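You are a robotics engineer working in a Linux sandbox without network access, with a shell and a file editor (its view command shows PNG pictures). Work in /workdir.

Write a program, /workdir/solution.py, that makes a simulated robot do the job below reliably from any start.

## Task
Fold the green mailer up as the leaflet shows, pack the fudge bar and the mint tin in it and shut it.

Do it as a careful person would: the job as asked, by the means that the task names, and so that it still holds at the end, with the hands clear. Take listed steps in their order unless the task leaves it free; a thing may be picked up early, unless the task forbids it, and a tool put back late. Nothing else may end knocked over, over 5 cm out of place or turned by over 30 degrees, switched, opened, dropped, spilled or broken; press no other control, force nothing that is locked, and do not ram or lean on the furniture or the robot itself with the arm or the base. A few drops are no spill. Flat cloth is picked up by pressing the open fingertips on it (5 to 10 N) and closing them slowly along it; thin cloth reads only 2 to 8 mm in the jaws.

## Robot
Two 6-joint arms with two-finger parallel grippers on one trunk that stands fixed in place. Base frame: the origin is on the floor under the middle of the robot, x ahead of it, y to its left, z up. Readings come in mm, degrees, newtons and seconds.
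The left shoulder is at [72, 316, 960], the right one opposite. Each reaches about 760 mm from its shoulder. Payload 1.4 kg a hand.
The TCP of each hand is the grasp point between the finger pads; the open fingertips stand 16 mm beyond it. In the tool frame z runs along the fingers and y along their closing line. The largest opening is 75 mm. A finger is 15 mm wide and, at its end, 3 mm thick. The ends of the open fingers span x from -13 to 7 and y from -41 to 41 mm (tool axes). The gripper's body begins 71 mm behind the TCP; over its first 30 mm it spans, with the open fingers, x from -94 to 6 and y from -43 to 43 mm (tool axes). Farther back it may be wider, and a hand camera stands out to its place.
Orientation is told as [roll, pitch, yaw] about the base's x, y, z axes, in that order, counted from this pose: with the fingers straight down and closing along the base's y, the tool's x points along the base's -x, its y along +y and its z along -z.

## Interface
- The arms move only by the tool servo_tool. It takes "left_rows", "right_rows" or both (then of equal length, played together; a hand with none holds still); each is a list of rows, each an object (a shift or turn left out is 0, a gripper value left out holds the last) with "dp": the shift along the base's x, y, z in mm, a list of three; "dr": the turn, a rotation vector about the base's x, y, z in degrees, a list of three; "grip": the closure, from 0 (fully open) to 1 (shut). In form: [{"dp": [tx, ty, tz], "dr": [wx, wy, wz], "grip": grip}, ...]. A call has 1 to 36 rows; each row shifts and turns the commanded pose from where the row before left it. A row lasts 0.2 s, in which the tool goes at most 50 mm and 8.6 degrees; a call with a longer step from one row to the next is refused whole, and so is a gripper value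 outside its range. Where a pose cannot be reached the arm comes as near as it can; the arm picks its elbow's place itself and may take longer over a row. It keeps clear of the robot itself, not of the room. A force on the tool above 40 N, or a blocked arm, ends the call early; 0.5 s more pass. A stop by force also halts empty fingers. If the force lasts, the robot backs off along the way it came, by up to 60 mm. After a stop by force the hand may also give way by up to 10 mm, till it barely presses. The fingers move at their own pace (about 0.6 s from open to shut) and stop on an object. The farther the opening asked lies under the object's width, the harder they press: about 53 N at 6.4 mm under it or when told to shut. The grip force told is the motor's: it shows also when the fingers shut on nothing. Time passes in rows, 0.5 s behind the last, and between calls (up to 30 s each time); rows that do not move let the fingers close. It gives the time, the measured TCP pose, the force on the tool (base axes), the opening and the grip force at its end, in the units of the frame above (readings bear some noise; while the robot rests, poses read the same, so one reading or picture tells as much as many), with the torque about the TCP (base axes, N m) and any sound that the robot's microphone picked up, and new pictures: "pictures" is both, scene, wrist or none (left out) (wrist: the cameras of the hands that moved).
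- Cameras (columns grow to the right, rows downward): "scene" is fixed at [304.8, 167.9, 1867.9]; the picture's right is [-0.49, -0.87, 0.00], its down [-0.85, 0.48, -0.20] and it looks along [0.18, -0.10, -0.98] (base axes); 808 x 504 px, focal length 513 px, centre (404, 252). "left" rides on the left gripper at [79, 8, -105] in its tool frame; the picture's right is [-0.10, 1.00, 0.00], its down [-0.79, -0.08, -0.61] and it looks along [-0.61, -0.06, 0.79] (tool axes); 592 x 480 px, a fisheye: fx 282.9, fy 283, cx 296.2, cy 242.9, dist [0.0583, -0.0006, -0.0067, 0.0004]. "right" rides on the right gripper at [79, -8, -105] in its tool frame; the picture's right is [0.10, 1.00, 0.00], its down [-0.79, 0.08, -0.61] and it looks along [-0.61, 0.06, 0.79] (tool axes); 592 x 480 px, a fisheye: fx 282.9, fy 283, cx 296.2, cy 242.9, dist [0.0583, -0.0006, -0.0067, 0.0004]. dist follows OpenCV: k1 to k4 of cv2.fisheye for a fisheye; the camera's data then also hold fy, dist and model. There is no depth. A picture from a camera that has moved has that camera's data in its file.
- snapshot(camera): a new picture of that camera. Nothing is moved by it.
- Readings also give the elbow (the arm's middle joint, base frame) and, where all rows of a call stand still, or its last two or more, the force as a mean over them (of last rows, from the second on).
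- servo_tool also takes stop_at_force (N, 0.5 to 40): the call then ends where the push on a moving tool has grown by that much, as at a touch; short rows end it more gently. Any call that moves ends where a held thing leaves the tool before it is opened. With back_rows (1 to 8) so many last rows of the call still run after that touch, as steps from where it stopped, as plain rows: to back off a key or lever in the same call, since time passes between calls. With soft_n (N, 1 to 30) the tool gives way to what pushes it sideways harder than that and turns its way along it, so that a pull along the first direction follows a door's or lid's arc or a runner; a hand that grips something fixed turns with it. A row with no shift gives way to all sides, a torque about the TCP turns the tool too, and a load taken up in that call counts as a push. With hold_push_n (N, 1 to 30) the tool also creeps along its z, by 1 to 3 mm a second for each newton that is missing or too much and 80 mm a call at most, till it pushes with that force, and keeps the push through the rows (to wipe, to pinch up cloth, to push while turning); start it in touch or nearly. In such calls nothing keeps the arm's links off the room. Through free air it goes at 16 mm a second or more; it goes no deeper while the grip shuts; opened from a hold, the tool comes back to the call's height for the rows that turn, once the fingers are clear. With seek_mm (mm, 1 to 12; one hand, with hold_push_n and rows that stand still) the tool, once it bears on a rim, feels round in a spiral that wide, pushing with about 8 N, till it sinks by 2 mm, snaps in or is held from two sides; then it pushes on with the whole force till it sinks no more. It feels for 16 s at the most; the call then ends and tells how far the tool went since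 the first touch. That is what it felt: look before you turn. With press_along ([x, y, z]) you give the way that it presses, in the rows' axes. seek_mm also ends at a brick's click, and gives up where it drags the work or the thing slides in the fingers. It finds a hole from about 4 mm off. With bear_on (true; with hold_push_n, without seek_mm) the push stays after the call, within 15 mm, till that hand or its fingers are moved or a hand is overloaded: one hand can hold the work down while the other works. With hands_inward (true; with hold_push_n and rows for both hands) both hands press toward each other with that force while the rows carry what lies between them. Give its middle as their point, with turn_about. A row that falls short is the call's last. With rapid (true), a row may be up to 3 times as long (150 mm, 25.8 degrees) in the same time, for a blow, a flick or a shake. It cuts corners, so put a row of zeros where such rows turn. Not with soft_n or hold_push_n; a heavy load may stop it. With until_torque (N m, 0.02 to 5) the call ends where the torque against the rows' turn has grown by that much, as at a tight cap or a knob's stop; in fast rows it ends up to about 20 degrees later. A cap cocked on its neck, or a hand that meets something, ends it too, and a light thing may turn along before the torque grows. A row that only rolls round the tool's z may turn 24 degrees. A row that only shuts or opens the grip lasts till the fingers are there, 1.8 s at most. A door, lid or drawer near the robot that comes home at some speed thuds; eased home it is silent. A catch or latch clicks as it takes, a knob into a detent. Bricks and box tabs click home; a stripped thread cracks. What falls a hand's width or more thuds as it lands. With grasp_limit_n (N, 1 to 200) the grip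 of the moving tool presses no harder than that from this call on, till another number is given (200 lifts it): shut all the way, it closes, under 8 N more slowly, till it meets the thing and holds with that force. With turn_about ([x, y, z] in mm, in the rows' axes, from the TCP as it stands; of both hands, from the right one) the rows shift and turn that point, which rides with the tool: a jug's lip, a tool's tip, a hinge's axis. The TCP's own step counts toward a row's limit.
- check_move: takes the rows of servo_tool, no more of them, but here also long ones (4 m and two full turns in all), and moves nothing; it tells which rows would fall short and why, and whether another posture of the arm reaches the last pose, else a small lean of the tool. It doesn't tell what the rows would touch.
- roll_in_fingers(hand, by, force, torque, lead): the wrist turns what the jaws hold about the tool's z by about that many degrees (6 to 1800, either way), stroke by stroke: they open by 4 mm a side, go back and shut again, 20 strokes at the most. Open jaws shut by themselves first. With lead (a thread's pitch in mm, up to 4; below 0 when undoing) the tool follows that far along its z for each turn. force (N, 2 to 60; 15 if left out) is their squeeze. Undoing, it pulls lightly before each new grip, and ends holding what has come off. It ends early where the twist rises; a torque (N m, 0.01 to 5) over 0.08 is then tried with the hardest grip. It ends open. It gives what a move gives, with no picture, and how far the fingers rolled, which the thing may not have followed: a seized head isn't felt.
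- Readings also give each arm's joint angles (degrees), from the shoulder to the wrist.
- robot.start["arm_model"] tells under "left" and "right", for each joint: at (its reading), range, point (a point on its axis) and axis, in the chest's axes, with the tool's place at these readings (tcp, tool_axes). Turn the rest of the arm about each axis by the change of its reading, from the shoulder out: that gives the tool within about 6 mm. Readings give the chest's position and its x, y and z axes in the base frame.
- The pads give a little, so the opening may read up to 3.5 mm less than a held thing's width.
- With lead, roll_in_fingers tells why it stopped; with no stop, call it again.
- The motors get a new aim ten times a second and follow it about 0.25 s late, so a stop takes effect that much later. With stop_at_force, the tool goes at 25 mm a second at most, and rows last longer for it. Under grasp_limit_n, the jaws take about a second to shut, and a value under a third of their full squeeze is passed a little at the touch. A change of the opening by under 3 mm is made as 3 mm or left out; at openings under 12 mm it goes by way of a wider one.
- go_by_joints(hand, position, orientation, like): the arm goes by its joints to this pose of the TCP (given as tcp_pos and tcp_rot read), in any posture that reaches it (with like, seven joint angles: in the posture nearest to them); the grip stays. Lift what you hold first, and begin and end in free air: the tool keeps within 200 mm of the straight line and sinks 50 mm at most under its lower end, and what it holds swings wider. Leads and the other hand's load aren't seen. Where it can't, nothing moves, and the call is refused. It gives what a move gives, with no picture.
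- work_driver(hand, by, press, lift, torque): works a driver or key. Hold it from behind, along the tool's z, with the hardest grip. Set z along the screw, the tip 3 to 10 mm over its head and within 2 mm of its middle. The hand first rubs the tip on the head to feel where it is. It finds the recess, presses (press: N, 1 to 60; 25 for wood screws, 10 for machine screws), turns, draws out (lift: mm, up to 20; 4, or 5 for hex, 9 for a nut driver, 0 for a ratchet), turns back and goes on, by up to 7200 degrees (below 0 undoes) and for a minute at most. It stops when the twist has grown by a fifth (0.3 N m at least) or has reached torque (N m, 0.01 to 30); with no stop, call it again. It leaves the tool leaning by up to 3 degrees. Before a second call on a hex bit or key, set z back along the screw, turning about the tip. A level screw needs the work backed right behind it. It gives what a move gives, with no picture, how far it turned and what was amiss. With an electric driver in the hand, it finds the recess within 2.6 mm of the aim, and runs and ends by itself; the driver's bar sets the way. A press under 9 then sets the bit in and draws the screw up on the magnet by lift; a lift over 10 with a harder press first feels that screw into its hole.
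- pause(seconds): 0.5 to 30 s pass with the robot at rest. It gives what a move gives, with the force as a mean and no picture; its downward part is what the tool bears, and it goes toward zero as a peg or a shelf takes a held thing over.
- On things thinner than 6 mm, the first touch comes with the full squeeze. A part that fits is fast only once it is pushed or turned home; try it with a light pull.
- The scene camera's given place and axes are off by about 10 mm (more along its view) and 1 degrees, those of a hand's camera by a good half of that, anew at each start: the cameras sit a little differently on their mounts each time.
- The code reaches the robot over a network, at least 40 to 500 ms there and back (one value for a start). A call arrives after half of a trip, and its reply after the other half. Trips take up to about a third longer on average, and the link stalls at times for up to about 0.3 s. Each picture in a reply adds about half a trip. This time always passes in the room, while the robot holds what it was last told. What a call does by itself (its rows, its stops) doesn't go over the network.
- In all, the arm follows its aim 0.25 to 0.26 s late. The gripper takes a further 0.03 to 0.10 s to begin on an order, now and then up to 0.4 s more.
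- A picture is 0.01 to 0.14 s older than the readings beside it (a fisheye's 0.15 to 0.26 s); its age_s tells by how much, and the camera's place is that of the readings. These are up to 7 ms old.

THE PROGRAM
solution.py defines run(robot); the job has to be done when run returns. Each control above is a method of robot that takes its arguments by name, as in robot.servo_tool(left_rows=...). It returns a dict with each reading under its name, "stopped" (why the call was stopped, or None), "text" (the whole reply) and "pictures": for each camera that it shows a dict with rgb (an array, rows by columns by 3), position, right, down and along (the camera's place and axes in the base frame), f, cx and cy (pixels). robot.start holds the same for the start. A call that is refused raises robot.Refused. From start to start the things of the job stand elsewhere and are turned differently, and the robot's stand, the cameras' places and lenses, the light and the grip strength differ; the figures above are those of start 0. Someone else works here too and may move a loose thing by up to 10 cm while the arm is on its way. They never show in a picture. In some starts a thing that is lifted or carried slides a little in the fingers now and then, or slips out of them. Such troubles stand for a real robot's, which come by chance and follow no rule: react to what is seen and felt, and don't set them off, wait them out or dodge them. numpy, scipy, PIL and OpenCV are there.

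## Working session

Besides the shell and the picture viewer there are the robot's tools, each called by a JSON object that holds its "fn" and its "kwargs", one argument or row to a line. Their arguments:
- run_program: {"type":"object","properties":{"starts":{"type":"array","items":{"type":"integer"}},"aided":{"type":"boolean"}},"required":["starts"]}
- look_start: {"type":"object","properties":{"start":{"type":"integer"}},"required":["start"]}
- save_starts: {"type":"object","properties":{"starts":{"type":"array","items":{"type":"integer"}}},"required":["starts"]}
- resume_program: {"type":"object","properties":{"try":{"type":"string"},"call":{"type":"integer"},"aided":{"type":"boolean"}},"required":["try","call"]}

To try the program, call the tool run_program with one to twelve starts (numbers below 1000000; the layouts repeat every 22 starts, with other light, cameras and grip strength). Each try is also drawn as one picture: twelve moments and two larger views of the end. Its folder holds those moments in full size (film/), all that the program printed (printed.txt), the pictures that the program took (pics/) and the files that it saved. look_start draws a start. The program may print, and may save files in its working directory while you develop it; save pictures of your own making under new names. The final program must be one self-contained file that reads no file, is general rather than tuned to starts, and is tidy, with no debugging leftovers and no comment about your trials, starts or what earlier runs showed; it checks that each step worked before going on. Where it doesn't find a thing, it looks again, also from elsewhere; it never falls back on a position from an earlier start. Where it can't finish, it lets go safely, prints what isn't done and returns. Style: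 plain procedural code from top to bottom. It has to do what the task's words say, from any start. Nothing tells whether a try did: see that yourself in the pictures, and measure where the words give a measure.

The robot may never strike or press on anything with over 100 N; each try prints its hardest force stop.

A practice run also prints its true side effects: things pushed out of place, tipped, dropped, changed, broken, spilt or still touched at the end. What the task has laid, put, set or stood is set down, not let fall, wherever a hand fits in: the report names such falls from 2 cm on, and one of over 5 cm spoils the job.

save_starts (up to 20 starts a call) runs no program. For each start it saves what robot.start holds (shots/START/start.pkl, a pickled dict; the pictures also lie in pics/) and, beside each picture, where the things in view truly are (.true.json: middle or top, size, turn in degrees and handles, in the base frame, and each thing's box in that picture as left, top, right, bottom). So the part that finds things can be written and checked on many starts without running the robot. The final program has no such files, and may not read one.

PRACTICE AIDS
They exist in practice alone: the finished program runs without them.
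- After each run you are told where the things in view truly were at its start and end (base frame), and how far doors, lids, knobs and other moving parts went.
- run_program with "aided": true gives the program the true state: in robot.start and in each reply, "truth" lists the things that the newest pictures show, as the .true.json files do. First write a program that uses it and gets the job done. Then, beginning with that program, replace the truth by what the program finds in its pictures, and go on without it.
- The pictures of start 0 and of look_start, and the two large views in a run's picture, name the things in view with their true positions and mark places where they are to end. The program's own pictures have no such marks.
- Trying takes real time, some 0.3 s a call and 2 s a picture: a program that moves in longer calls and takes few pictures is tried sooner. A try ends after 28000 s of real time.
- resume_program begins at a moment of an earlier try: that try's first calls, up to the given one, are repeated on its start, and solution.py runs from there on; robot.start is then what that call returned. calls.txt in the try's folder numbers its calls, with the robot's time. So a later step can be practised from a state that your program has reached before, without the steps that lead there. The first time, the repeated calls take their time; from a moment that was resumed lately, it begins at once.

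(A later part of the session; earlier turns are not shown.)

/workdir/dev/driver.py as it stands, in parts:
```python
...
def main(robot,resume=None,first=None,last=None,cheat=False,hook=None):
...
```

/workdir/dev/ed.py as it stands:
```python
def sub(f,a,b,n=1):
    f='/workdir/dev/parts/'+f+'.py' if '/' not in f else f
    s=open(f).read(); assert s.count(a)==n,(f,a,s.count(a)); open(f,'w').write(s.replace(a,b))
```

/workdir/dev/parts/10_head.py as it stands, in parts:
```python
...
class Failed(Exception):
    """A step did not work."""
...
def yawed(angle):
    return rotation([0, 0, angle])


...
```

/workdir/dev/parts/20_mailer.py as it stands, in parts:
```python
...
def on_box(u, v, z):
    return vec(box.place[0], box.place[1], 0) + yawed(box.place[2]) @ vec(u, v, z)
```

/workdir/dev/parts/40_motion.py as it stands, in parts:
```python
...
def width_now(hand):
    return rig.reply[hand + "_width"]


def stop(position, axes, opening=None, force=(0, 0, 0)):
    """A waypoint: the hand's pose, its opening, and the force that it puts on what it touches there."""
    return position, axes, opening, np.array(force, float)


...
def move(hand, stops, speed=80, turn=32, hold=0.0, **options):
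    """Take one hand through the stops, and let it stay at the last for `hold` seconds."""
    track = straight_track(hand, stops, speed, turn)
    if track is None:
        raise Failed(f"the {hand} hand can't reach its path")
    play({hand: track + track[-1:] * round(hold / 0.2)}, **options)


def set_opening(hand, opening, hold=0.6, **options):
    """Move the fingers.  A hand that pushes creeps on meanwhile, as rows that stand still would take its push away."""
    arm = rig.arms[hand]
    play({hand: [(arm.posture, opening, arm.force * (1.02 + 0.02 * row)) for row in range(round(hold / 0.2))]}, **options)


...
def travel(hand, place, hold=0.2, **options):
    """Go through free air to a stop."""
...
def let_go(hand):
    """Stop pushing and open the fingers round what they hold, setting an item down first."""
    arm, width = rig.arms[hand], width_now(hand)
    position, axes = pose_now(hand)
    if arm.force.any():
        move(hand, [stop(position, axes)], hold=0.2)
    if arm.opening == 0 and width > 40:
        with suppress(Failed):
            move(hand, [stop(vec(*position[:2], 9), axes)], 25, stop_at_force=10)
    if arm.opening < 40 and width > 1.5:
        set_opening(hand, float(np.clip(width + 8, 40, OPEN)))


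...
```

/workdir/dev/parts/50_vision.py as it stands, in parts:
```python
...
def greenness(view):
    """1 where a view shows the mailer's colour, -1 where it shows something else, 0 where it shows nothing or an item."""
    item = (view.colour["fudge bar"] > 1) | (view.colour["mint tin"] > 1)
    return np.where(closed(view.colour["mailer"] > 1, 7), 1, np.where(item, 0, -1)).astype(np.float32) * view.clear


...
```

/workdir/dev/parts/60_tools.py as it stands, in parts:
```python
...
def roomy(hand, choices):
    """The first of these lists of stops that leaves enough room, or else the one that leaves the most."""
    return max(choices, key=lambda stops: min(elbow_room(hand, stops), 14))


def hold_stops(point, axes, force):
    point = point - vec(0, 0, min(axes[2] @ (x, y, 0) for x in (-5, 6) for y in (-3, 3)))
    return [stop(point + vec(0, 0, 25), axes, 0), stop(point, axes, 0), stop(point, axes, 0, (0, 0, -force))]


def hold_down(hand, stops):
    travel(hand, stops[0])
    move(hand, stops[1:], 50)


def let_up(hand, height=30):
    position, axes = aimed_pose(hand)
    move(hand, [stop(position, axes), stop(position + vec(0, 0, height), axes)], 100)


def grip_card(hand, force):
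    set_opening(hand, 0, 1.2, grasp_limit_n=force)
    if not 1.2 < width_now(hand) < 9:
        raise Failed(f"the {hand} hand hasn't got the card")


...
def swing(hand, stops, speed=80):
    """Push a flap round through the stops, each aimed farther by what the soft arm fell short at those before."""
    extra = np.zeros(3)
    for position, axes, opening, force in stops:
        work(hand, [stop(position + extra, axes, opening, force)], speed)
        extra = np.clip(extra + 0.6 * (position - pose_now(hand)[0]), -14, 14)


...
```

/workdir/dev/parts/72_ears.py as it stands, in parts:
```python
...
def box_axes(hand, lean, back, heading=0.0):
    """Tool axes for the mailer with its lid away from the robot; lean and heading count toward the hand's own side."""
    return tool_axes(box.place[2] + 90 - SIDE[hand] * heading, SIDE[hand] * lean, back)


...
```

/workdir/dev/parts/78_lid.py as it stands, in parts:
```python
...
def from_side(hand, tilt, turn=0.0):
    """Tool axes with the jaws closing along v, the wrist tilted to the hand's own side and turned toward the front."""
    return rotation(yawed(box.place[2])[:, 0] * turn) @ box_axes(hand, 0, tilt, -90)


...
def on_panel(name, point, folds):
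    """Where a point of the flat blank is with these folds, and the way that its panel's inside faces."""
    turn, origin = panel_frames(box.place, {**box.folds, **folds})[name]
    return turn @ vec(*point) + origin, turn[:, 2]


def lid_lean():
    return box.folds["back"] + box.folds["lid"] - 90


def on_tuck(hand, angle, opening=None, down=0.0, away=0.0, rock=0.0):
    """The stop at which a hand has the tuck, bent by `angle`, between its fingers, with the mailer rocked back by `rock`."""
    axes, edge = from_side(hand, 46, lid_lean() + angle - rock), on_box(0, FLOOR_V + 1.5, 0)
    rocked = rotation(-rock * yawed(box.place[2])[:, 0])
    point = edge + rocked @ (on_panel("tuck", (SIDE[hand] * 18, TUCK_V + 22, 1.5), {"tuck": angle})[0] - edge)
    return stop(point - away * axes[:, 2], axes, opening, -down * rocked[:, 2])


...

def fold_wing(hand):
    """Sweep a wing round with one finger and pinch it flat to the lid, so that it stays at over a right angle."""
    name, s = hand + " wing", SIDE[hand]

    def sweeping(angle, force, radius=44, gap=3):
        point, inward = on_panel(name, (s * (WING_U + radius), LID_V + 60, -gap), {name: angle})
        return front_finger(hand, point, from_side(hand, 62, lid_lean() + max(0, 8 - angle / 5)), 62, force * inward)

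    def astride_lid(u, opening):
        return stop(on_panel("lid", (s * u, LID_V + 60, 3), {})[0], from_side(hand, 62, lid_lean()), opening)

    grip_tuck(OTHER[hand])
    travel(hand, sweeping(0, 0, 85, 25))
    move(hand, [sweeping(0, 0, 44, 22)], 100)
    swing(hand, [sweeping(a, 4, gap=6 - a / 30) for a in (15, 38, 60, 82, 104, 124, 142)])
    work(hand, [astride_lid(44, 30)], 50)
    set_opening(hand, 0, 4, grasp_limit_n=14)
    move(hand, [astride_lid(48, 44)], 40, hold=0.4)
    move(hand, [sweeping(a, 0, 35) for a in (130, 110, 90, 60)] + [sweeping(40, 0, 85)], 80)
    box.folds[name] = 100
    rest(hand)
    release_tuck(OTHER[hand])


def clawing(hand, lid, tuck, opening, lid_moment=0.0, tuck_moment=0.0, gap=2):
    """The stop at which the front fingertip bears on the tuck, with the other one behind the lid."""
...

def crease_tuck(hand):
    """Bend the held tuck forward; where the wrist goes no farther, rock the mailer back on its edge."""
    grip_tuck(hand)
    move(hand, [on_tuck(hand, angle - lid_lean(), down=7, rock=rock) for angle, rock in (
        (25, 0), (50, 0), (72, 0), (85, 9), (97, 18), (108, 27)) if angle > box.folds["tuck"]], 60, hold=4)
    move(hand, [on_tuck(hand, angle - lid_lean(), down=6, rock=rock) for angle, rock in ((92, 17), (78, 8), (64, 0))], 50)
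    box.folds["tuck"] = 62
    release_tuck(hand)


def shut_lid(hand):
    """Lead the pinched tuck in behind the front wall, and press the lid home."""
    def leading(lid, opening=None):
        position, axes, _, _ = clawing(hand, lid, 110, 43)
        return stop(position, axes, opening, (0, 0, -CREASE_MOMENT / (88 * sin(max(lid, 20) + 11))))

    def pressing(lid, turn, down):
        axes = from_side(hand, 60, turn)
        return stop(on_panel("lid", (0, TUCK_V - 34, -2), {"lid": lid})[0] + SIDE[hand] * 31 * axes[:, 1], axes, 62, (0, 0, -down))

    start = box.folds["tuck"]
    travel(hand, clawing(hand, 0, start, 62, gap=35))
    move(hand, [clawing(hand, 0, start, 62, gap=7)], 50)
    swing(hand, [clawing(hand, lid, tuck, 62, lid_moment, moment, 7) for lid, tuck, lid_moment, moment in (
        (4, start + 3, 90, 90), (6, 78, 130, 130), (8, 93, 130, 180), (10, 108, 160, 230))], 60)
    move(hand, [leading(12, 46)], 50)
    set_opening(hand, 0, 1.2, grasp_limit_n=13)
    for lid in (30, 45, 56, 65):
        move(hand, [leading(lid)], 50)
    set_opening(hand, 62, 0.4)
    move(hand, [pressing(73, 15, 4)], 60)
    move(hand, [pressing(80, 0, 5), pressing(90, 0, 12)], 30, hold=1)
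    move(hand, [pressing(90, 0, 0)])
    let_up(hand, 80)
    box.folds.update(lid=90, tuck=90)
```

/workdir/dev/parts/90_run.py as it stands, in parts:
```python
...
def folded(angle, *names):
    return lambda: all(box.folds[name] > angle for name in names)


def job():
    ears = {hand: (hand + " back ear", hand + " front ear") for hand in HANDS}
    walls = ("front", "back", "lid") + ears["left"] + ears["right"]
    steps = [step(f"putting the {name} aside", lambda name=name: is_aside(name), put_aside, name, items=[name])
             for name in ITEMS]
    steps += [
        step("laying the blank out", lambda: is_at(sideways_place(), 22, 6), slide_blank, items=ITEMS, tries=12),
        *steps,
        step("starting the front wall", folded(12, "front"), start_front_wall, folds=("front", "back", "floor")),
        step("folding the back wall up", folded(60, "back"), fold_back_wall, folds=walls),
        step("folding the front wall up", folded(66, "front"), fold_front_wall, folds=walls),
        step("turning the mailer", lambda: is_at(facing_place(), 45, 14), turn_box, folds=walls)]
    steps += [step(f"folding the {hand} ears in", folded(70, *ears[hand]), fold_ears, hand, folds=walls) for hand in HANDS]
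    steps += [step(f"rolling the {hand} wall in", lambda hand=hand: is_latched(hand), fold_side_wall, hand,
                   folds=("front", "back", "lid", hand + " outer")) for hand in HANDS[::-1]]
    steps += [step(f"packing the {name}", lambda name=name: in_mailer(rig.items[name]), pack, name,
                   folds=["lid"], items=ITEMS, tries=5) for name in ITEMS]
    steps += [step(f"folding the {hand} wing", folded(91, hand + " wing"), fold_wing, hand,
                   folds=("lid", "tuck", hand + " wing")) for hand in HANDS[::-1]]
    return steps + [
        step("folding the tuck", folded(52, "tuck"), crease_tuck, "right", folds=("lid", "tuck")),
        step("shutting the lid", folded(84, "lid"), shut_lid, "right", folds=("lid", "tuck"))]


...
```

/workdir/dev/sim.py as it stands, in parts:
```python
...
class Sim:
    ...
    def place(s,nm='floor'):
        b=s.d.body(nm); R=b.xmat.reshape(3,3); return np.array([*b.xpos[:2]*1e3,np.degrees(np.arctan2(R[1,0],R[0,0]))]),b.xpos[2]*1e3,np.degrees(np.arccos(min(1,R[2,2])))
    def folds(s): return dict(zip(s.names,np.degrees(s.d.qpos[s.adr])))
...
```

{"fn": "resume_program", "kwargs": {
  "try": "068_start38",
  "call": 410,
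  "aided": true
}}

```text
start 38: the program ran to its end; ended at 910 s after 27 calls; force stops 0; side effects: none; picture: runs/072_start38/film.png
truly, at the start (base frame, mm): green mailer middle [505.0, -84.0, 741.0], turned 6.0 degrees; fudge bar middle [380.0, 235.0, 749.0], turned -153.0 degrees; green mailer inside top [505.0, -80.0, 743.0], turned 6.0 degrees; mint tin middle [563.0, -403.0, 749.0], turned -148.0 degrees; green mailer left lid wing middle [382.0, 79.0, 741.0], turned to 0.0 degrees (shut 90.0, open 0.0); green mailer left back ear middle [382.0, -10.0, 741.0], turned to 0.0 degrees (shut 90.0, open 0.0); green mailer left inner wall middle [312.0, -105.0, 741.0], turned to -0.0 degrees (shut 90.0, open 0.0); green mailer left wall top middle [346.0, -101.0, 741.0], turned to -0.0 degrees (shut 90.0, open 0.0); green mailer left outer wall middle [381.0, -97.0, 741.0], turned to -0.0 degrees (shut 90.0, open 0.0); green mailer lid middle [487.0, 90.0, 741.0], turned to -0.0 degrees (shut 90.0, open 0.0); green mailer back wall middle [496.0, 4.0, 741.0], turned to -0.0 degrees (shut 90.0, open 0.0); green mailer tuck flap middle [478.0, 172.0, 741.0], turned to -0.0 degrees (shut 90.0, open 0.0); green mailer left front ear middle [400.0, -182.0, 741.0], turned to -0.0 degrees (shut 90.0, open 0.0); chocolate mousse middle [350.0, -750.0, 769.0], turned -90.0 degrees; green mailer right lid wing middle [591.0, 101.0, 741.0], turned to 0.0 degrees (shut 90.0, open 0.0); green mailer front wall middle [515.0, -171.0, 741.0], turned to 0.0 degrees (shut 90.0, open 0.0)
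truly, at the end (base frame, mm): green mailer middle [399.0, 1.0, 741.0], turned -92.0 degrees; fudge bar middle [403.0, 37.0, 752.0], turned 178.0 degrees; green mailer inside top [403.0, 1.0, 743.0], turned -92.0 degrees; mint tin middle [401.0, -34.0, 752.0], turned 178.0 degrees; green mailer right wall top middle [395.0, -89.0, 805.0], turned to 85.5 degrees (shut 90.0, open 0.0); green mailer right lid wing middle [436.0, -78.0, 862.0], turned to 100.0 degrees (shut 90.0, open 0.0); green mailer left wall top middle [402.0, 91.0, 805.0], turned to 87.9 degrees (shut 90.0, open 0.0); green mailer right outer wall middle [395.0, -92.0, 773.0], turned to 89.6 degrees (shut 90.0, open 0.0); green mailer left lid wing middle [442.0, 77.0, 862.0], turned to 101.4 degrees (shut 90.0, open 0.0); green mailer right inner wall middle [396.0, -85.0, 774.0], turned to 93.9 degrees (shut 90.0, open 0.0); green mailer left outer wall middle [402.0, 95.0, 773.0], turned to 89.6 degrees (shut 90.0, open 0.0); green mailer left inner wall middle [401.0, 88.0, 774.0], turned to 91.4 degrees (shut 90.0, open 0.0); green mailer tuck flap middle [446.0, 0.0, 929.0], turned to 62.2 degrees (shut 90.0, open 0.0); green mailer front wall middle [342.0, 3.0, 773.0], turned to 89.7 degrees (shut 90.0, open 0.0); green mailer lid middle [462.0, -1.0, 859.0], turned to -8.7 degrees (shut 90.0, open 0.0); green mailer back wall middle [455.0, -1.0, 773.0], turned to 90.8 degrees (shut 90.0, open 0.0)
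truly, parts that move: green mailer left lid wing turns from 90 (shut) to 0 (open) degrees: 0 at the start, 0 to 101.5 on the way, 101.4 at the end; green mailer left back ear turns from 90 (shut) to 0 (open) degrees: 0 at the start, 0 to 89.8 on the way, 89.8 at the end; green mailer left inner wall turns from 90 (shut) to 0 (open) degrees: -0 at the start, -0 to 91.4 on the way, 91.4 at the end; green mailer left wall top turns from 90 (shut) to 0 (open) degrees: -0 at the start, -0 to 88 on the way, 87.9 at the end; green mailer left outer wall turns from 90 (shut) to 0 (open) degrees: -0 at the start, -0 to 90.2 on the way, 89.6 at the end; green mailer lid turns from 90 (shut) to 0 (open) degrees: -0 at the start, -27.5 to 2.1 on the way, -8.7 at the end; green mailer back wall turns from 90 (shut) to 0 (open) degrees: -0 at the start, -0 to 91.2 on the way, 90.8 at the end; green mailer tuck flap turns from 90 (shut) to 0 (open) degrees: -0 at the start, -0 to 108.3 on the way, 62.2 at the end
```

```bash
cd /workdir; cut -c1-130 runs/072*/log.txt | tail -n +9; python3 -c "
import cv2,numpy as np
a=cv2.imread('runs/072_start38/peak_scene.png')[100:400,300:620]; b=cv2.imread('runs/072_start38/hold_left.png')
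cv2.imwrite('/tmp/a.png',np.hstack([cv2.resize(a,None,fx=1.6,fy=1.6),b]))"
```

```text
421 run:15 r @7,30,191 e-1,0,8 F2,-1,6 w2.3/26 T=72 
422 run:15 r @8,50,188 e0,-3,8 F4,-3,5 w2.3/26 box399,1,-92 L=-6 B=88 T=83 
423 run:15 r @8,70,182 e0,-4,10 F5,-4,6 w2.3/26 box399,1,-92/z1,t0 L=-14 B=85 T=95 
424 run:15 r @8,91,172 e0,-3,10 F4,-3,3 w2.3/26 box399,1,-92 L=-26 T=107 
425 run:16 r @8,91,170 e0,-3,9 F2,-0,5 w2.3/26 
428 run:19 r @8,77,181 e-0,2,7 F1,1,1 w2.3/26 L=-21 B=88 T=96 
429 run:19 r @7,57,191 e-1,3,8 F1,1,2 w2.3/25 L=-12 B=89 T=82 
430 run:19 r @6,35,195 e-2,4,9 F-3,3,0 w2.3/26 L=-3 B=91 T=69 
431 run:20 r @7,36,197 e-1,4,10 F1,-0,0 w2.3/26 
432 run:20 r @8,34,192 e-0,2,5 F0,0,-1 w40.5/0 L=-9 T=64 
433 run:20 r @57,-11,209 e-1,1,1 F-2,1,0 w40.5/0 
434 run:21 l @-73,-31,111 e-1,-1,-2 F0,-0,-2 w0.0/3 
435 run:22 r @330,-101,190 e-1,1,-0 F-1,0,-0 w0.0/21 
437 run:22 l @-328,-115,188 e1,2,-2 F0,1,-1 w0.0/3 
```

View /tmp/a.png

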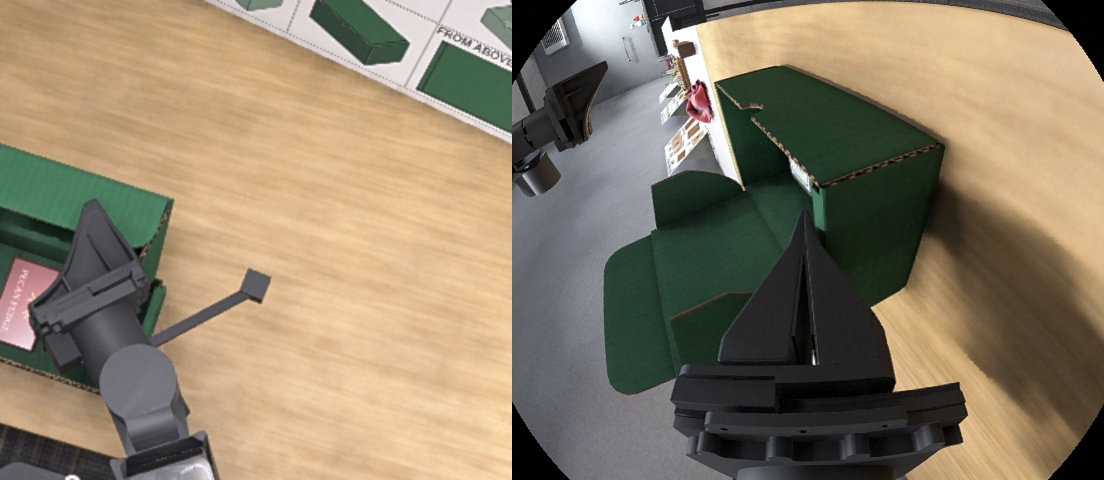

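```bash
cd /workdir && grep -h "shut_lid" runs/06[68]*/log.txt | awk '{split($2,a,":"); print a[2],$7}' | grep -E "^(1653|163[0-9]) " | awk '{w[$1]=w[$1]" "$2} END{for(k in w) print k,w[k]}' | grep "w3"; cat > /tmp/e3.py <<'EOF'
import sys; sys.path.insert(0,'dev')
from ed import sub
f='dev/parts/78_lid.py'; s=open(f).read()
a=s.index('def on_tuck('); b=s.index('def fold_wing(')
s=s[:a]+'''def on_tuck(hand, folds=(), opening=None, down=0.0, away=0.0):
    """The stop at which a hand has the tuck between its fingers, with the lid and the tuck at these angles or as they are."""
    lid, tuck = folds or (box.folds["lid"], box.folds["tuck"])
    axes = from_side(hand, 46, lid + tuck)
    point = on_panel("tuck", (SIDE[hand] * 10, TUCK_V + 27, 1.5), {"lid": lid, "tuck": tuck})[0]
    return stop(point - away * axes[:, 2], axes, opening, down * yawed(box.place[2]) @ vec(0, sin(lid), -cos(lid)))


def grip_tuck(hand):
    travel(hand, *roomy(hand, [[on_tuck(hand, opening=50, away=away)] for away in (72, 60, 50)]))
    move(hand, [on_tuck(hand)], hold=0.2)
    grip_card(hand, 25)


def release_tuck(hand):
    move(hand, [on_tuck(hand)])
    set_opening(hand, 40)
    move(hand, roomy(hand, [[on_tuck(hand, opening=40, away=away)] for away in (72, 60, 50)]), 100)


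'''+s[b:]
a=s.index('def crease_tuck('); b=s.index('def shut_lid(')
s=s[:a]+'''def raise_lid(hand):
    """Push a half shut lid open again, from under its tuck."""
    def under(lid, u=56, gap=8):
        point = on_panel("tuck", (SIDE[hand] * u, TUCK_V + 36, CARD + gap), {"lid": lid})[0]
        return stop(point, from_side(hand, 66, min(lid + 40, 50)), 0)

    start = box.folds["lid"]
    travel(hand, under(start, 118, 20))
    move(hand, [under(start, gap=20)])
    swing(hand, [under(lid) for lid in np.linspace(start, -20, 7)])
    move(hand, [under(5, gap=20), under(5, 118, 20)])
    box.folds["lid"] = 0


def is_tuck_folded():
    return box.folds["tuck"] > 55 and box.folds["lid"] < 8


def fold_tuck(hand):
    """With the mailer held down by a side wall, bend the tuck forward; where the wrist goes no farther, lean the lid back."""
    holder = OTHER[hand]
    hold_down(holder, hold_stops(on_box(SIDE[holder] * 75, -38, 61), box_axes(holder, 64, 10), 12))
    if box.folds["lid"] + box.folds["tuck"] > 74:
        raise_lid(hand)
    else:
        grip_tuck(hand)
        way = (0, 25), (0, 50), (0, 72), (-12, 85), (-25, 99), (-38, 112)
        move(hand, [on_tuck(hand, folds, down=5) for folds in way if folds[1] > box.folds["tuck"]], 60, hold=4)
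        move(hand, [on_tuck(hand, folds, down=2) for folds in ((-26, 94), (-15, 77), (-6, 64))], 60)
        box.folds.update(lid=-8, tuck=63)
        release_tuck(hand)
    let_up(holder, 45)


'''+s[b:]
s=s.replace('''def lid_lean():
    return box.folds["back"] + box.folds["lid"] - 90


''','').replace('lid_lean()','box.folds["lid"]')
open(f,'w').write(s)
sub('78_lid','''    grip_tuck(OTHER[hand])
''','''    grip_tuck(OTHER[hand])
    move(OTHER[hand], [on_tuck(OTHER[hand], down=7)], 60)
''')
sub('78_lid','''    start = box.folds["tuck"]
    travel(hand, clawing(hand, 0, start, 62, gap=35))
    move(hand, [clawing(hand, 0, start, 62, gap=7)], 50)
    swing(hand, [clawing(hand, lid, tuck, 62, lid_moment, moment, 7) for lid, tuck, lid_moment, moment in (
        (4, start + 3, 90, 90), (6, 78, 130, 130), (8, 93, 130, 180), (10, 108, 160, 230))], 60)
    move(hand, [leading(12, 46)], 50)
    set_opening(hand, 0, 1.2, grasp_limit_n=13)
    for lid in (30, 45, 56, 65):
''','''    if not is_tuck_folded():
        return fold_tuck(hand)
    lean, start = box.folds["lid"], box.folds["tuck"]
    travel(hand, clawing(hand, lean, start, 62, gap=35))
    move(hand, [clawing(hand, lean, start, 62, gap=7)], 50)
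    swing(hand, [clawing(hand, lean + lid, tuck, 62, lid_moment, moment, 7) for lid, tuck, lid_moment, moment in (
        (4, start + 3, 90, 90), (6, 78, 130, 130), (8, 93, 130, 180), (10, 108, 160, 230))], 60)
    move(hand, [leading(lean + 14, 46)], 50)
    set_opening(hand, 0, 1.2, grasp_limit_n=13)
    if width_now(hand) < 25:
        raise Failed("the tuck has slipped from under the finger")
    for lid in (20, 32, 45, 56, 65):
''')
sub('90_run','''folded(52, "tuck"), crease_tuck,''','''is_tuck_folded, fold_tuck,''')
sub('90_run','''shut_lid, "right", folds=("lid", "tuck"))]''','''shut_lid, "right", folds=("lid", "tuck"), tries=8)]''')
sub('40_motion','''    if arm.opening == 0 and width > 40:''','''    if arm.opening == 0 and width > 40 and axes[2, 2] < -0.6:''')
EOF
python3 /tmp/e3.py; cat dev/monte.py | head -50; cat > solution.py <<'EOF'
import sys; sys.path.insert(0,'/workdir/dev')
import driver
def run(robot): driver.main(robot,'068_start38/s17',17)
EOF
```

```text
1653  w36.8/8 w42.9/10 w42.5/11 w38.0/13 w45.7/12 w42.5/14 w35.3/8 w19.8/0 w20.2/0 w23.5/0
"""kinematic Monte Carlo of single steps with perturbed box places and arm offsets"""
import sys; sys.path.insert(0,'/workdir/dev')
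import numpy as np,types,collections
from kin import make,attempt
E=lambda h,a:{h+' back ear':a,h+' front ear':a}
S=lambda h:{h+' '+p:90 for p in('outer','top','inner','front ear','back ear')}
def state(i,r):
    f={}
    if i==6: f.update(floor=3,front=r.uniform(14,28),back=6)
    if i>=7: f.update(front=r.uniform(14,28),back=r.uniform(68,86),lid=r.uniform(-2,4))
    if i>=8: f.update(front=r.uniform(74,88))
    if i>=10: f.update(E('left',92))
    if i>=11: f.update(E('right',92))
    if i>=12: f.update(S('right'),front=90,back=90)
    if i>=13: f.update(S('left'))
    if i>=15: f.update(tuck=r.uniform(-3,5))
    if i>=16: f['right wing']=100
    if i>=17: f['left wing']=100
    if i>=18: f['tuck']=r.uniform(54,68)
    return f
def one(i,seed):
    r=np.random.default_rng(seed*100+i)
    if i<=8:
        flip=r.random()<.3; place=(r.uniform(330,445),(35 if flip else -35)+r.uniform(-35,35),(180 if flip else 0)+r.uniform(-8,8))
    else: place=(r.uniform(375,420),r.uniform(-18,18),-90+r.uniform(-5,5))
    M=make(place,state(i,r),n=int(r.integers(20)))
    for h,a in M.rig.arms.items():
        a.offsets=r.normal(0,1,6)*[.5,.8,1,2.7,1.6,2.3]+[0,0,0,1,0,0]; a.shift=r.normal(0,3,3); a.aim=a.posture=M.posture(h,M.rest_pose(h))
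    near=np.clip(place[0]-r.uniform(80,200),165,335); far=max(near+430,place[0]+240)
    M.rig.table=types.SimpleNamespace(near=near,far=far,left=600,right=-500)
    M.rig.fixtures=np.mgrid[far:far+1,-450:451:25,20:321:25].reshape(3,-1).T.astype(float)
    if i>=12: M.box.latched={'right'}
    M.grip_card=lambda h,f:M.set_opening(h,0); M.width_now=lambda h:9 if M.rig.arms[h].opening==0 else M.rig.arms[h].opening
    seat=M.seat_tabs; M.seat_tabs=lambda h:(M.box.latched.add(h),seat(h))
    s=M.job()[i]; res=attempt(M,s.action,*s.arguments); W=dict(M.worst)
    if 'FAIL' not in res:
        for h in M.HANDS:
            q=attempt(M,M.rest,h)
            if 'FAIL' in q: res='FAIL rest '+h
    return i,seed,np.round(place),res,min(W.values(),key=lambda w:w[0])[:2] if W else (99,0),min(W.values(),key=lambda w:w[2])[2:] if W else (99,0)
if __name__=='__main__':
    from multiprocessing import Pool
    import driver; L=driver.source().split('\n'); N=int(sys.argv[1])
    with Pool(2) as p:
        for i in map(int,sys.argv[2:]):
            R=p.starmap(one,[(i,s) for s in range(N)]); F=[r for r in R if 'FAIL' in r[3]]
            print('step',i,'fails',len(F),'/',N,*[(r[1],r[2].tolist(),r[3]) for r in F[:5]])
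            print('   joint',*['%.0f%s%s'%(*r[4],r[2].astype(int).tolist()) for r in sorted(R,key=lambda r:r[4][0])[:4]])
            print('   guard',*['%.0f@%d%s'%(*r[5],r[2].astype(int).tolist()) for r in sorted(R,key=lambda r:r[5][0])[:6]],'n<2:',sum(r[5][0]<2 for r in R),flush=True)
```

{"fn": "resume_program", "kwargs": {
  "try": "068_start38",
  "call": 410,
  "aided": true
}}

```text
start 38: the program ran to its end; ended at 981 s after 48 calls; force stops 0; side effects: none; picture: runs/073_start38/film.png
truly, at the start (base frame, mm): green mailer middle [505.0, -84.0, 741.0], turned 6.0 degrees; fudge bar middle [380.0, 235.0, 749.0], turned -153.0 degrees; green mailer inside top [505.0, -80.0, 743.0], turned 6.0 degrees; mint tin middle [563.0, -403.0, 749.0], turned -148.0 degrees; green mailer left lid wing middle [382.0, 79.0, 741.0], turned to 0.0 degrees (shut 90.0, open 0.0); green mailer left back ear middle [382.0, -10.0, 741.0], turned to 0.0 degrees (shut 90.0, open 0.0); green mailer left inner wall middle [312.0, -105.0, 741.0], turned to -0.0 degrees (shut 90.0, open 0.0); green mailer left wall top middle [346.0, -101.0, 741.0], turned to -0.0 degrees (shut 90.0, open 0.0); green mailer left outer wall middle [381.0, -97.0, 741.0], turned to -0.0 degrees (shut 90.0, open 0.0); green mailer lid middle [487.0, 90.0, 741.0], turned to -0.0 degrees (shut 90.0, open 0.0); green mailer back wall middle [496.0, 4.0, 741.0], turned to -0.0 degrees (shut 90.0, open 0.0); green mailer tuck flap middle [478.0, 172.0, 741.0], turned to -0.0 degrees (shut 90.0, open 0.0); green mailer left front ear middle [400.0, -182.0, 741.0], turned to -0.0 degrees (shut 90.0, open 0.0); chocolate mousse middle [350.0, -750.0, 769.0], turned -90.0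 degrees; green mailer right lid wing middle [591.0, 101.0, 741.0], turned to 0.0 degrees (shut 90.0, open 0.0); green mailer front wall middle [515.0, -171.0, 741.0], turned to 0.0 degrees (shut 90.0, open 0.0)
truly, at the end (base frame, mm): green mailer middle [399.0, 1.0, 741.0], turned -92.0 degrees; fudge bar middle [403.0, 37.0, 752.0], turned 178.0 degrees; green mailer inside top [403.0, 1.0, 743.0], turned -92.0 degrees; mint tin middle [401.0, -34.0, 752.0], turned 178.0 degrees; green mailer right wall top middle [395.0, -89.0, 805.0], turned to 85.5 degrees (shut 90.0, open 0.0); green mailer right lid wing middle [439.0, -78.0, 863.0], turned to 99.9 degrees (shut 90.0, open 0.0); green mailer left wall top middle [402.0, 91.0, 805.0], turned to 87.9 degrees (shut 90.0, open 0.0); green mailer right outer wall middle [395.0, -92.0, 773.0], turned to 89.6 degrees (shut 90.0, open 0.0); green mailer left lid wing middle [444.0, 77.0, 863.0], turned to 101.4 degrees (shut 90.0, open 0.0); green mailer right inner wall middle [396.0, -85.0, 774.0], turned to 93.9 degrees (shut 90.0, open 0.0); green mailer left outer wall middle [402.0, 95.0, 773.0], turned to 89.6 degrees (shut 90.0, open 0.0); green mailer left inner wall middle [401.0, 87.0, 774.0], turned to 91.4 degrees (shut 90.0, open 0.0); green mailer tuck flap middle [451.0, -1.0, 929.0], turned to 64.8 degrees (shut 90.0, open 0.0); green mailer front wall middle [342.0, 3.0, 773.0], turned to 89.8 degrees (shut 90.0, open 0.0); green mailer lid middle [464.0, -1.0, 859.0], turned to -10.8 degrees (shut 90.0, open 0.0); green mailer back wall middle [455.0, -1.0, 773.0], turned to 90.6 degrees (shut 90.0, open 0.0)
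truly, parts that move: green mailer left lid wing turns from 90 (shut) to 0 (open) degrees: 0 at the start, 0 to 101.5 on the way, 101.4 at the end; green mailer left back ear turns from 90 (shut) to 0 (open) degrees: 0 at the start, 0 to 89.7 on the way, 89.5 at the end; green mailer left inner wall turns from 90 (shut) to 0 (open) degrees: -0 at the start, -0 to 91.4 on the way, 91.4 at the end; green mailer left wall top turns from 90 (shut) to 0 (open) degrees: -0 at the start, -0 to 88 on the way, 87.9 at the end; green mailer left outer wall turns from 90 (shut) to 0 (open) degrees: -0 at the start, -0 to 90.4 on the way, 89.6 at the end; green mailer lid turns from 90 (shut) to 0 (open) degrees: -0 at the start, -30.7 to 1.6 on the way, -10.8 at the end; green mailer back wall turns from 90 (shut) to 0 (open) degrees: -0 at the start, -0 to 90.7 on the way, 90.6 at the end; green mailer tuck flap turns from 90 (shut) to 0 (open) degrees: -0 at the start, -0 to 110.2 on the way, 64.8 at the end
While folding the tuck: the right hand hasn't got the card.
Stopped: folding the tuck didn't work. Not done: folding the tuck, shutting the lid
```

```bash
cd /workdir; sed -E 's/ (fudg|mint)[-0-9,]+//g' runs/073*/log.txt | cut -c1-130
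```

```text
-- 17 folding the tuck
411 fold_tuck:1643 l @-75,-34,91 e-0,4,2 F-1,-0,1 w0.0/3 
412 fold_tuck:1643 l @-76,-36,62 e-1,2,-2 F-1,-1,10 w0.0/2 
413 grip_tuck:1577 r @64,48,250 e2,-1,0 F-0,-2,-1 w49.7/0 
414 grip_tuck:1578 r @11,56,204 e1,0,3 F-0,-0,1 w49.7/0 
415 grip_card:1007 r @10,53,201 e0,-4,0 F0,-0,2 w2.3/26 box399,1,-92 L=2 T=7 
416 fold_tuck:1649 r @10,95,170 e-0,-3,11 F4,-2,5 w2.3/26 L=-26 B=85 T=108 
417 fold_tuck:1649 r @10,95,170 e-0,-3,11 F3,-2,6 w2.3/25 
418 fold_tuck:1650 r @9,50,196 e-1,5,8 F0,5,0 w2.3/26 L=-7 B=90 T=67 
419 release_tuck:1583 r @10,54,198 e0,5,9 F1,0,-0 w2.3/25 box399,1,-92/z1,t0 T=65 
420 release_tuck:1584 r @10,52,194 e-0,3,5 F-1,-1,-0 w40.5/0 box399,1,-92 T=62 
421 release_tuck:1585 r @62,9,218 e-0,0,1 F-2,2,-1 w40.5/0 
422 fold_tuck:1653 l @-75,-38,109 e-0,-0,-0 F1,2,-2 w0.0/3 
423 looks:905 l @-328,-118,188 e1,-1,-2 F0,-0,-2 w0.0/3 
424 looks:905 r @328,-103,189 e-3,-1,-1 F0,-1,-0 w0.0/21 
427 LOCATE n=3 cpu2 399,-1,-91 err 3.0,0.2,0.5 L=-6/-9 T=44/62  share 0.90 
428 fold_tuck:1643 l @-76,-33,91 e-1,5,2 F-0,-0,1 w0.0/3 
429 fold_tuck:1643 l @-76,-35,62 e-1,3,-2 F-1,-1,10 w0.0/3 
430 grip_tuck:1577 r @63,22,232 e1,0,-2 F-1,2,0 w50.1/0 
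431 grip_tuck:1578 r @12,51,194 e2,-1,-1 F1,-1,-0 w50.1/0 
432 grip_card:1007 r @11,58,201 e1,6,6 F1,1,-0 w2.3/24 box399,1,-92/z1,t0 T=47 
433 fold_tuck:1649 r @12,97,167 e2,-1,9 F2,-1,5 w2.3/24 box399,1,-92 L=-31 B=86 T=110 
434 fold_tuck:1650 r @11,52,196 e1,6,8 F-3,3,1 w2.3/24 L=-9 B=90 T=68 
435 release_tuck:1583 r @9,54,197 e-1,4,8 F3,-1,3 w2.3/24 box399,1,-92/z1,t0 T=67 
436 release_tuck:1584 r @11,52,192 e1,2,3 F0,0,-0 w40.5/0 box399,1,-92 L=-11 T=65 
437 release_tuck:1585 r @60,9,217 e-2,1,-0 F-4,2,-1 w40.5/0 
438 fold_tuck:1653 l @-75,-39,109 e-0,-1,-0 F-1,0,-2 w0.0/3 
439 looks:905 l @-329,-113,189 e0,2,-1 F1,0,0 w0.0/2 
440 looks:905 r @329,-104,191 e-2,0,1 F0,-1,-1 w0.0/20 
443 LOCATE n=3 cpu2 400,-1,-91 err 3.3,0.3,0.3 L=-7/-11 T=8/65  share 0.90 
444 fold_tuck:1643 l @-78,-35,91 e-3,3,2 F1,-0,0 w0.0/3 
445 fold_tuck:1643 l @-77,-37,63 e-2,1,-2 F-1,1,10 w0.0/3 
446 grip_tuck:1577 r @66,69,251 e4,1,1 F0,-2,-1 w50.1/0 
447 grip_tuck:1578 r @11,70,205 e1,1,5 F1,1,1 w50.1/0 
448 grip_card:1007 r @12,70,200 e2,1,-1 F1,-1,-1 w0.0/26 
PRINT While folding the tuck: the right hand hasn't got the card.
449 draw_back:500 r @62,69,299 e-1,-0,1 F0,-3,-1 w0.0/27 
450 let_go:487 l @-76,-37,66 e1,-0,3 F0,-1,0 w0.0/3 
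451 draw_back:500 l @-138,-50,145 e0,0,-1 F1,-0,-2 w0.0/3 
454 withdraw:520 r @331,-103,190 e-0,1,-0 F-1,3,1 w0.0/26 
455 withdraw:520 l @-328,-117,188 e1,-1,-2 F0,2,0 w0.0/3 
458 LOCATE n=3 cpu1 400,-1,-91 err 3.3,0.3,0.3 L=-6/-11 T=7/65  share 0.90 
PRINT Stopped: folding the tuck didn't work. Not done: folding the tuck, shutting the lid
END call 458 t=980 lw=101 lbe=90 li=91 lt=88 lo=90 L=-11 B=91 T=65 lfe=90 rw=100 F=90 rfe=90 rbe=90 ro=90 rt=86 ri=94
```

```bash
cd /workdir && python3 dev/look.py runs/073_start38/looks/0427.pkl mailer; sed -n 1,200p dev/parts/50_vision.py
```

```text
# ---------------------------------------------------------------- seeing

ITEMS = {"fudge bar": vec(85, 48, 18), "mint tin": vec(76, 48, 18)}
FINGER_POINTS = np.array([[6.0, -39.0, -1.6], [6.0, 39.0, -1.6]])


def given_camera(picture):
    axes = squared_up(np.c_[picture["right"], picture["down"], picture["along"]])
    return np.array(picture["position"]) - vec(0, 0, TABLE_HEIGHT), axes


def hand_camera(hand, joints):
    arm = rig.arms[hand]
    position, axes = true_pose(arm, joints)
    return position + axes @ arm.camera[0], axes @ arm.camera[1]


def project(view, points):
    lens = view.lens
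    local = (points - view.camera[0]) @ view.camera[1]
    radius = np.hypot(local[..., 0], local[..., 1]) + 1e-9
    angle = np.arctan2(radius, local[..., 2])
    if "dist" in lens:
        spread = angle * np.polyval([*lens["dist"][::-1], 1], np.minimum(angle, 1.5) ** 2)
    else:
        spread = np.tan(np.minimum(angle, 1.4))
    focal = vec(lens["f"], lens.get("fy", lens["f"]))
    return local[..., :2] * (spread / radius)[..., None] * focal + vec(lens["cx"] - 0.5, lens["cy"] - 0.5)


def sample(image, pixels, order=0):
    return map_coordinates(image, [pixels[..., 1], pixels[..., 0]], order=order, cval=0)


def closed(image, size):
    """The image with its thin dark lines filled in."""
    return cv2.morphologyEx(image.astype(np.float32), cv2.MORPH_CLOSE, cv2.getStructuringElement(cv2.MORPH_ELLIPSE, (size, size)))


def make_view(name, picture):
    """A picture with its camera's pose, a score for each colour (over 1 where it is that colour),
    and the pixels that no arm hides."""
    view = SimpleNamespace(name=name, lens={k: v for k, v in picture.items() if k != "rgb"},
                           joints={hand: joints_now(hand) for hand in HANDS})
    view.camera = rig.scene_camera if name == "scene" else hand_camera(name, view.joints[name])
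    red, green, blue = cv2.split(cv2.GaussianBlur(picture["rgb"].astype(np.float32), (0, 0), 0.7))
    total = red + green + blue + 25
    warmth, redness, pinkness = (red - blue) / total, (red - green) / total, (red + blue - 2 * green) / total
    like_wood = (warmth > 0.1) & (redness > 0.02) & (redness < 0.17) & (total > 200)
    wood_warmth, wood_pinkness, wood_total = (np.median(measure[like_wood]) if like_wood.sum() > 500 else usual
                                              for measure, usual in ((warmth, 0.18), (pinkness, -0.03), (total, 450)))
    mailer, fudge = np.minimum(-pinkness / 0.11, 1.2 - redness / 0.05), (pinkness - wood_pinkness) / 0.09
    neither = 2 - np.maximum(mailer, fudge)
    view.colour = {
        "mailer": closed(mailer, 5),
        "table": np.minimum((warmth - wood_warmth + 0.18) / 0.1, neither),
        "fudge bar": fudge,
        "mint tin": np.minimum((wood_warmth - warmth) / 0.08, np.minimum(neither, total / wood_total / 0.42)),
    }
    view.brightness = total / wood_total

    view.clear = np.ones(total.shape, np.uint8)
    if name != "scene":
        view.clear[:] = 0
        cv2.circle(view.clear, (round(picture["cx"]), round(picture["cy"])), 305, 1, -1)
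        view.clear[385:] = 0
    for hand, arm in rig.arms.items():
        balls = arm_balls(hand, view.joints[hand] + arm.offsets, width_now(hand)) + arm.shift
        distances = np.linalg.norm(balls - view.camera[0], axis=1)
        ahead = (balls - view.camera[0]) @ view.camera[1][:, 2] > 0.3 * distances
        for pixel, radius, distance, shows in zip(project(view, balls), arm.radii, distances, ahead):
            if shows and distance > 62 and not (hand == name and radius > 16):
                size = picture["f"] * (radius + (0 if hand == name else 6)) / distance
                cv2.circle(view.clear, tuple(pixel.round().astype(int).tolist()), int(size) + 2, 0, -1)
    return view


def take_views(*names):
    return [make_view(name, rig.robot.snapshot(camera=name)["pictures"][name]) for name in names]


def mailer_faces(place, folds):
    """Each panel as (points of its rim, the rim's directions, half its thickness as a vector)."""
    return [(PANELS[name].rim @ axes.T + origin, PANELS[name].direction @ axes.T, axes[:, 2] * CARD / 2)
            for name, (axes, origin) in panel_frames(place, folds).items()]


def make_cuboid(size):
    square = np.array([[-1, -1], [1, -1], [1, 1], [-1, 1]])
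    return [along_outline(np.insert(square, axis, side, axis=1) * (size - vec(1, 1, 1)) / 2 + vec(0, 0, size[2] / 2), 6.0)
            for axis in range(3) for side in (-1, 1)]


TIN_TOP = [(x * a, y * b, 17.5) for x, y in ((1, 1), (-1, 1), (-1, -1), (1, -1))
           for a, b in ((37.5, 17), (35.5, 21.5), (31, 23.5))[::x * y]]
COLOURED_FACES = {"fudge bar": make_cuboid(ITEMS["fudge bar"]), "mint tin": [along_outline(np.array(TIN_TOP), 4.0)]}


def item_faces(name, place, height=0.0):
    axes = yawed(place[2])
    return [(rim @ axes.T + vec(place[0], place[1], height), direction @ axes.T, np.zeros(3))
            for rim, direction in COLOURED_FACES[name]]


def item_points(name, place):
    return np.vstack([face[0] for face in item_faces(name, place)])


def near_rims(view, faces):
    return np.vstack([rim + half * np.sign((view.camera[0] - rim[0]) @ half) for rim, _, half in faces])


def silhouette(view, faces, shrink=1):
    mask = np.zeros([(n + shrink - 1) // shrink for n in view.clear.shape], np.uint8)
    pixels = (project(view, np.vstack([face[0] for face in faces])) * 8 / shrink).round().astype(np.int32)
    for polygon in np.split(pixels, np.cumsum([len(face[0]) for face in faces])[:-1]):
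        cv2.fillPoly(mask, [polygon], 1, shift=3)
    return mask


def find_edges(view, faces, colour, reach):
    """Match the model's outline with the edge of a colour.  Gives the rim points' numbers, the pixels found,
    the outward directions there, and how many points should have shown."""
    points = near_rims(view, faces)
    pixels = project(view, points)
    along = project(view, points + np.vstack([face[1] for face in faces])) - pixels
    lengths = np.linalg.norm(along, axis=1)
    normals = np.c_[along[:, 1], -along[:, 0]] / (lengths[:, None] + 1e-9)
    mask = silhouette(view, faces)
    sides = [sum(sample(mask, pixels + s * d * normals) for d in (3, 5)) for s in (1, -1)]
    normals *= np.where(sides[0] > sides[1], -1, 1)[:, None]
    shows = (np.abs(sides[0].astype(int) - sides[1]) == 2) & (lengths > 0.12)
    shows &= (sample(view.clear, pixels + 4 * normals) > 0) & (sample(view.clear, pixels - 4 * normals) > 0)
    numbers = np.flatnonzero(shows)

    steps = np.arange(-reach - 3, reach + 3.01, 0.5)
    probes = pixels[numbers, None] + steps[:, None] * normals[numbers, None]
    score, free = sample(view.colour[colour], probes, 1), sample(view.clear, probes) > 0
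    k = np.arange(6, len(steps) - 6)
    crossing = (score[:, k] >= 1) & (score[:, k + 1] < 1) & (score[:, k - 4] > 1.1) & (score[:, k + 6] < 0.9)
    cost = np.where(crossing & free[:, k + 6], np.abs(steps[k]), np.inf)
    rows = np.flatnonzero(np.isfinite(cost.min(axis=1)))
    best = k[cost[rows].argmin(axis=1)]
    offsets = steps[best] + 0.5 * (score[rows, best] - 1) / (score[rows, best] - score[rows, best + 1])
    found = numbers[rows]
    return found, pixels[found] + offsets[:, None] * normals[found], normals[found], len(numbers)


def edge_errors(view, faces, match):
    numbers, pixels, normals, _ = match
    return ((project(view, near_rims(view, faces)[numbers]) - pixels) * normals).sum(axis=1)


def fit_outline(views, model, guess, spread, colour, reaches, swaying=()):
    """Adjust the numbers that `model` turns into faces, and the aim of the swaying views' cameras, till the outline
    lies on the colour's edges.  Gives the numbers, and the share of the outline that was found where it should be."""
    count, cameras = len(guess), [view.camera for view in swaying]
    values = guess = np.r_[guess, np.zeros(3 * len(swaying))]
    spread = np.r_[spread, np.full(3 * len(swaying), 0.3)]
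    for reach in reaches:
        faces = model(values[:count])
        matches = [find_edges(view, faces, colour, reach) for view in views]

        def misfit(trial):
            for view, (position, axes), sway in zip(swaying, cameras, trial[count:].reshape(-1, 3)):
                view.camera = position, rotation(sway) @ axes
            faces = model(trial[:count])
            return np.concatenate([edge_errors(view, faces, match) for view, match in zip(views, matches)]
                                  + [(trial - guess) / spread])

        values = least_squares(misfit, values, loss="cauchy", f_scale=reach / 3, x_scale=spread, max_nfev=12).x
        errors = misfit(values)[:-len(values)]
    return values[:count], (np.abs(errors) < 2.5).sum() / max(20, sum(match[3] for match in matches))


def greenness(view):
    """1 where a view shows the mailer's colour, -1 where it shows something else, 0 where it shows nothing or an item."""
    item = (view.colour["fudge bar"] > 1) | (view.colour["mint tin"] > 1)
    return np.where(closed(view.colour["mailer"] > 1, 7), 1, np.where(item, 0, -1)).astype(np.float32) * view.clear


def search_place(views, folds, centre, span, step):
    """The place within `span` (x, y, turn) of `centre` at which the most of the mailer falls on green."""
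    points = np.vstack([mailer_points((0, 0, 0), folds)[::9], mailer_points((0, 0, 0), folds, "rim")[::9]])
    grid = np.mgrid[-span[0]:span[0] + 1:step, -span[1]:span[1] + 1:step, 0:1].reshape(3, -1).T + vec(*centre[:2], 0)
    maps = [cv2.GaussianBlur(greenness(view), (0, 0), 3) for view in views]
    best = (-np.inf, None)
    for turn in centre[2] + np.arange(-span[2], span[2] + 1, step / 2):
        placed = grid[:, None] + points @ yawed(turn).T
        scores = sum(sample(image, project(view, placed)).mean(axis=1) for view, image in zip(views, maps))
        if scores.max() > best[0]:
            best = scores.max(), vec(*grid[scores.argmax(), :2], wrap(turn))
    return best[1]
```

View /tmp/look.png

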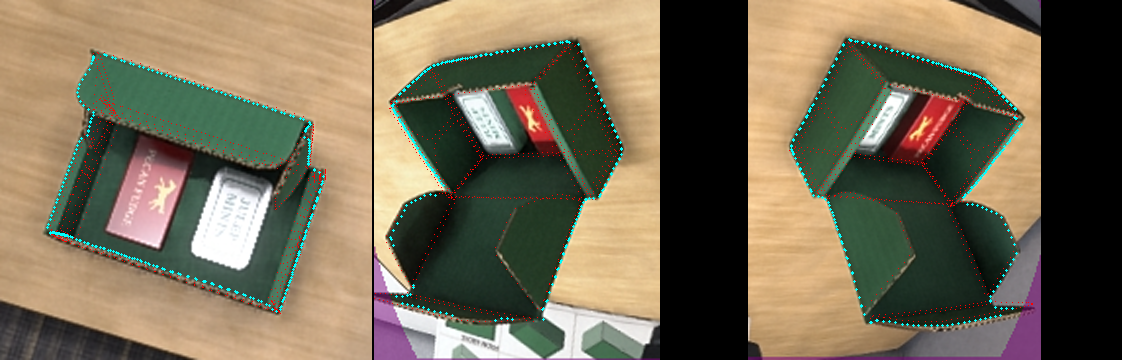

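```bash
cd /workdir && cat dev/relook.py; cat > /tmp/e4.py <<'EOF'
import sys; sys.path.insert(0,'dev')
from ed import sub
sub('50_vision','''def greenness(view):
    """1 where a view shows the mailer's colour, -1 where it shows something else, 0 where it shows nothing or an item."""''','''def greenness(view, for_items):
    """1 where a view shows the mailer's colour, `for_items` for the items' colours, -1 for others, 0 where it shows nothing."""''')
sub('50_vision','np.where(item, 0, -1)','np.where(item, for_items, -1)')
sub('50_vision','greenness(view), (0, 0)','greenness(view, 0), (0, 0)')
sub('58_locate','greenness(view)','greenness(view, -1)')
EOF
python3 /tmp/e4.py; grep -n "greenness" dev/parts/*; export OMP_NUM_THREADS=1; python3 dev/relook.py runs/073_start38/looks/*.pkl
```

```text
"""redo saved looks with the current code"""
import sys; sys.path.insert(0,'/workdir/dev')
from look import *
import time
def redo(f):
    M,L,views=load(f); T=L['truth']
    if L['fn']!='locate': return None
    a,k=L['args'],L.get('kw')
    if k is None: a,k=(a,),{'items':list(M.ITEMS)}
    names=a[0] if a else k.get('names',()); items=a[1] if len(a)>1 else k.get('items',())
    M.looks=lambda:(views[:n] for n in range(3,len(views)+1,2)); sh=[]; fit=M.fit_mailer; t=time.time()
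    def fm_(*x): r=fit(*x); sh.append(r[2]); return r
    M.fit_mailer=fm_; err=''
    try: M.locate(*a,**k)
    except M.Failed as e: err=str(e)
    s=f.replace('runs/','').replace('/looks','')[:-4]+' %.0fs '%(time.time()-t)+fm(sh,'%.2f')
    if T: s+=' err '+fm(np.r_[(M.box.place-T['place'])[:2],M.wrap(M.box.place[2]-T['place'][2])],'%.0f')
    s+=' '+' '.join('%s=%.0f'%(short(n),M.box.folds[n])+('/%.0f'%T['folds'].get(n,-99) if T else '') for n in names)
    for n in items:
        if T and n in M.rig.items and n in T['items']: p=M.rig.items[n]; s+=' '+n[0]+':'+fm(np.r_[(p-T['items'][n])[:2],M.wrap(2*(p[2]-T['items'][n][2]))/2])
    return s+' '+err
if __name__=='__main__':
    from multiprocessing import Pool
    with Pool(2) as p:
        for r in p.map(redo,sys.argv[1:]):
            if r: print(r)
dev/parts/50_vision.py:176:def greenness(view, for_items):
dev/parts/50_vision.py:186:    maps = [cv2.GaussianBlur(greenness(view, 0), (0, 0), 3) for view in views]
dev/parts/58_locate.py:10:    folds, maps = dict(box.folds), [greenness(view, -1)[::2, ::2] for view in views]
073_start38/0427 1s 0.90 err 3,0,0 L=-6/-9 T=56/62 
073_start38/0443 1s 0.90 err 3,0,0 L=-7/-11 T=56/65 
073_start38/0458 0s 0.90 err 3,0,0 L=-6/-11 T=55/65 
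```

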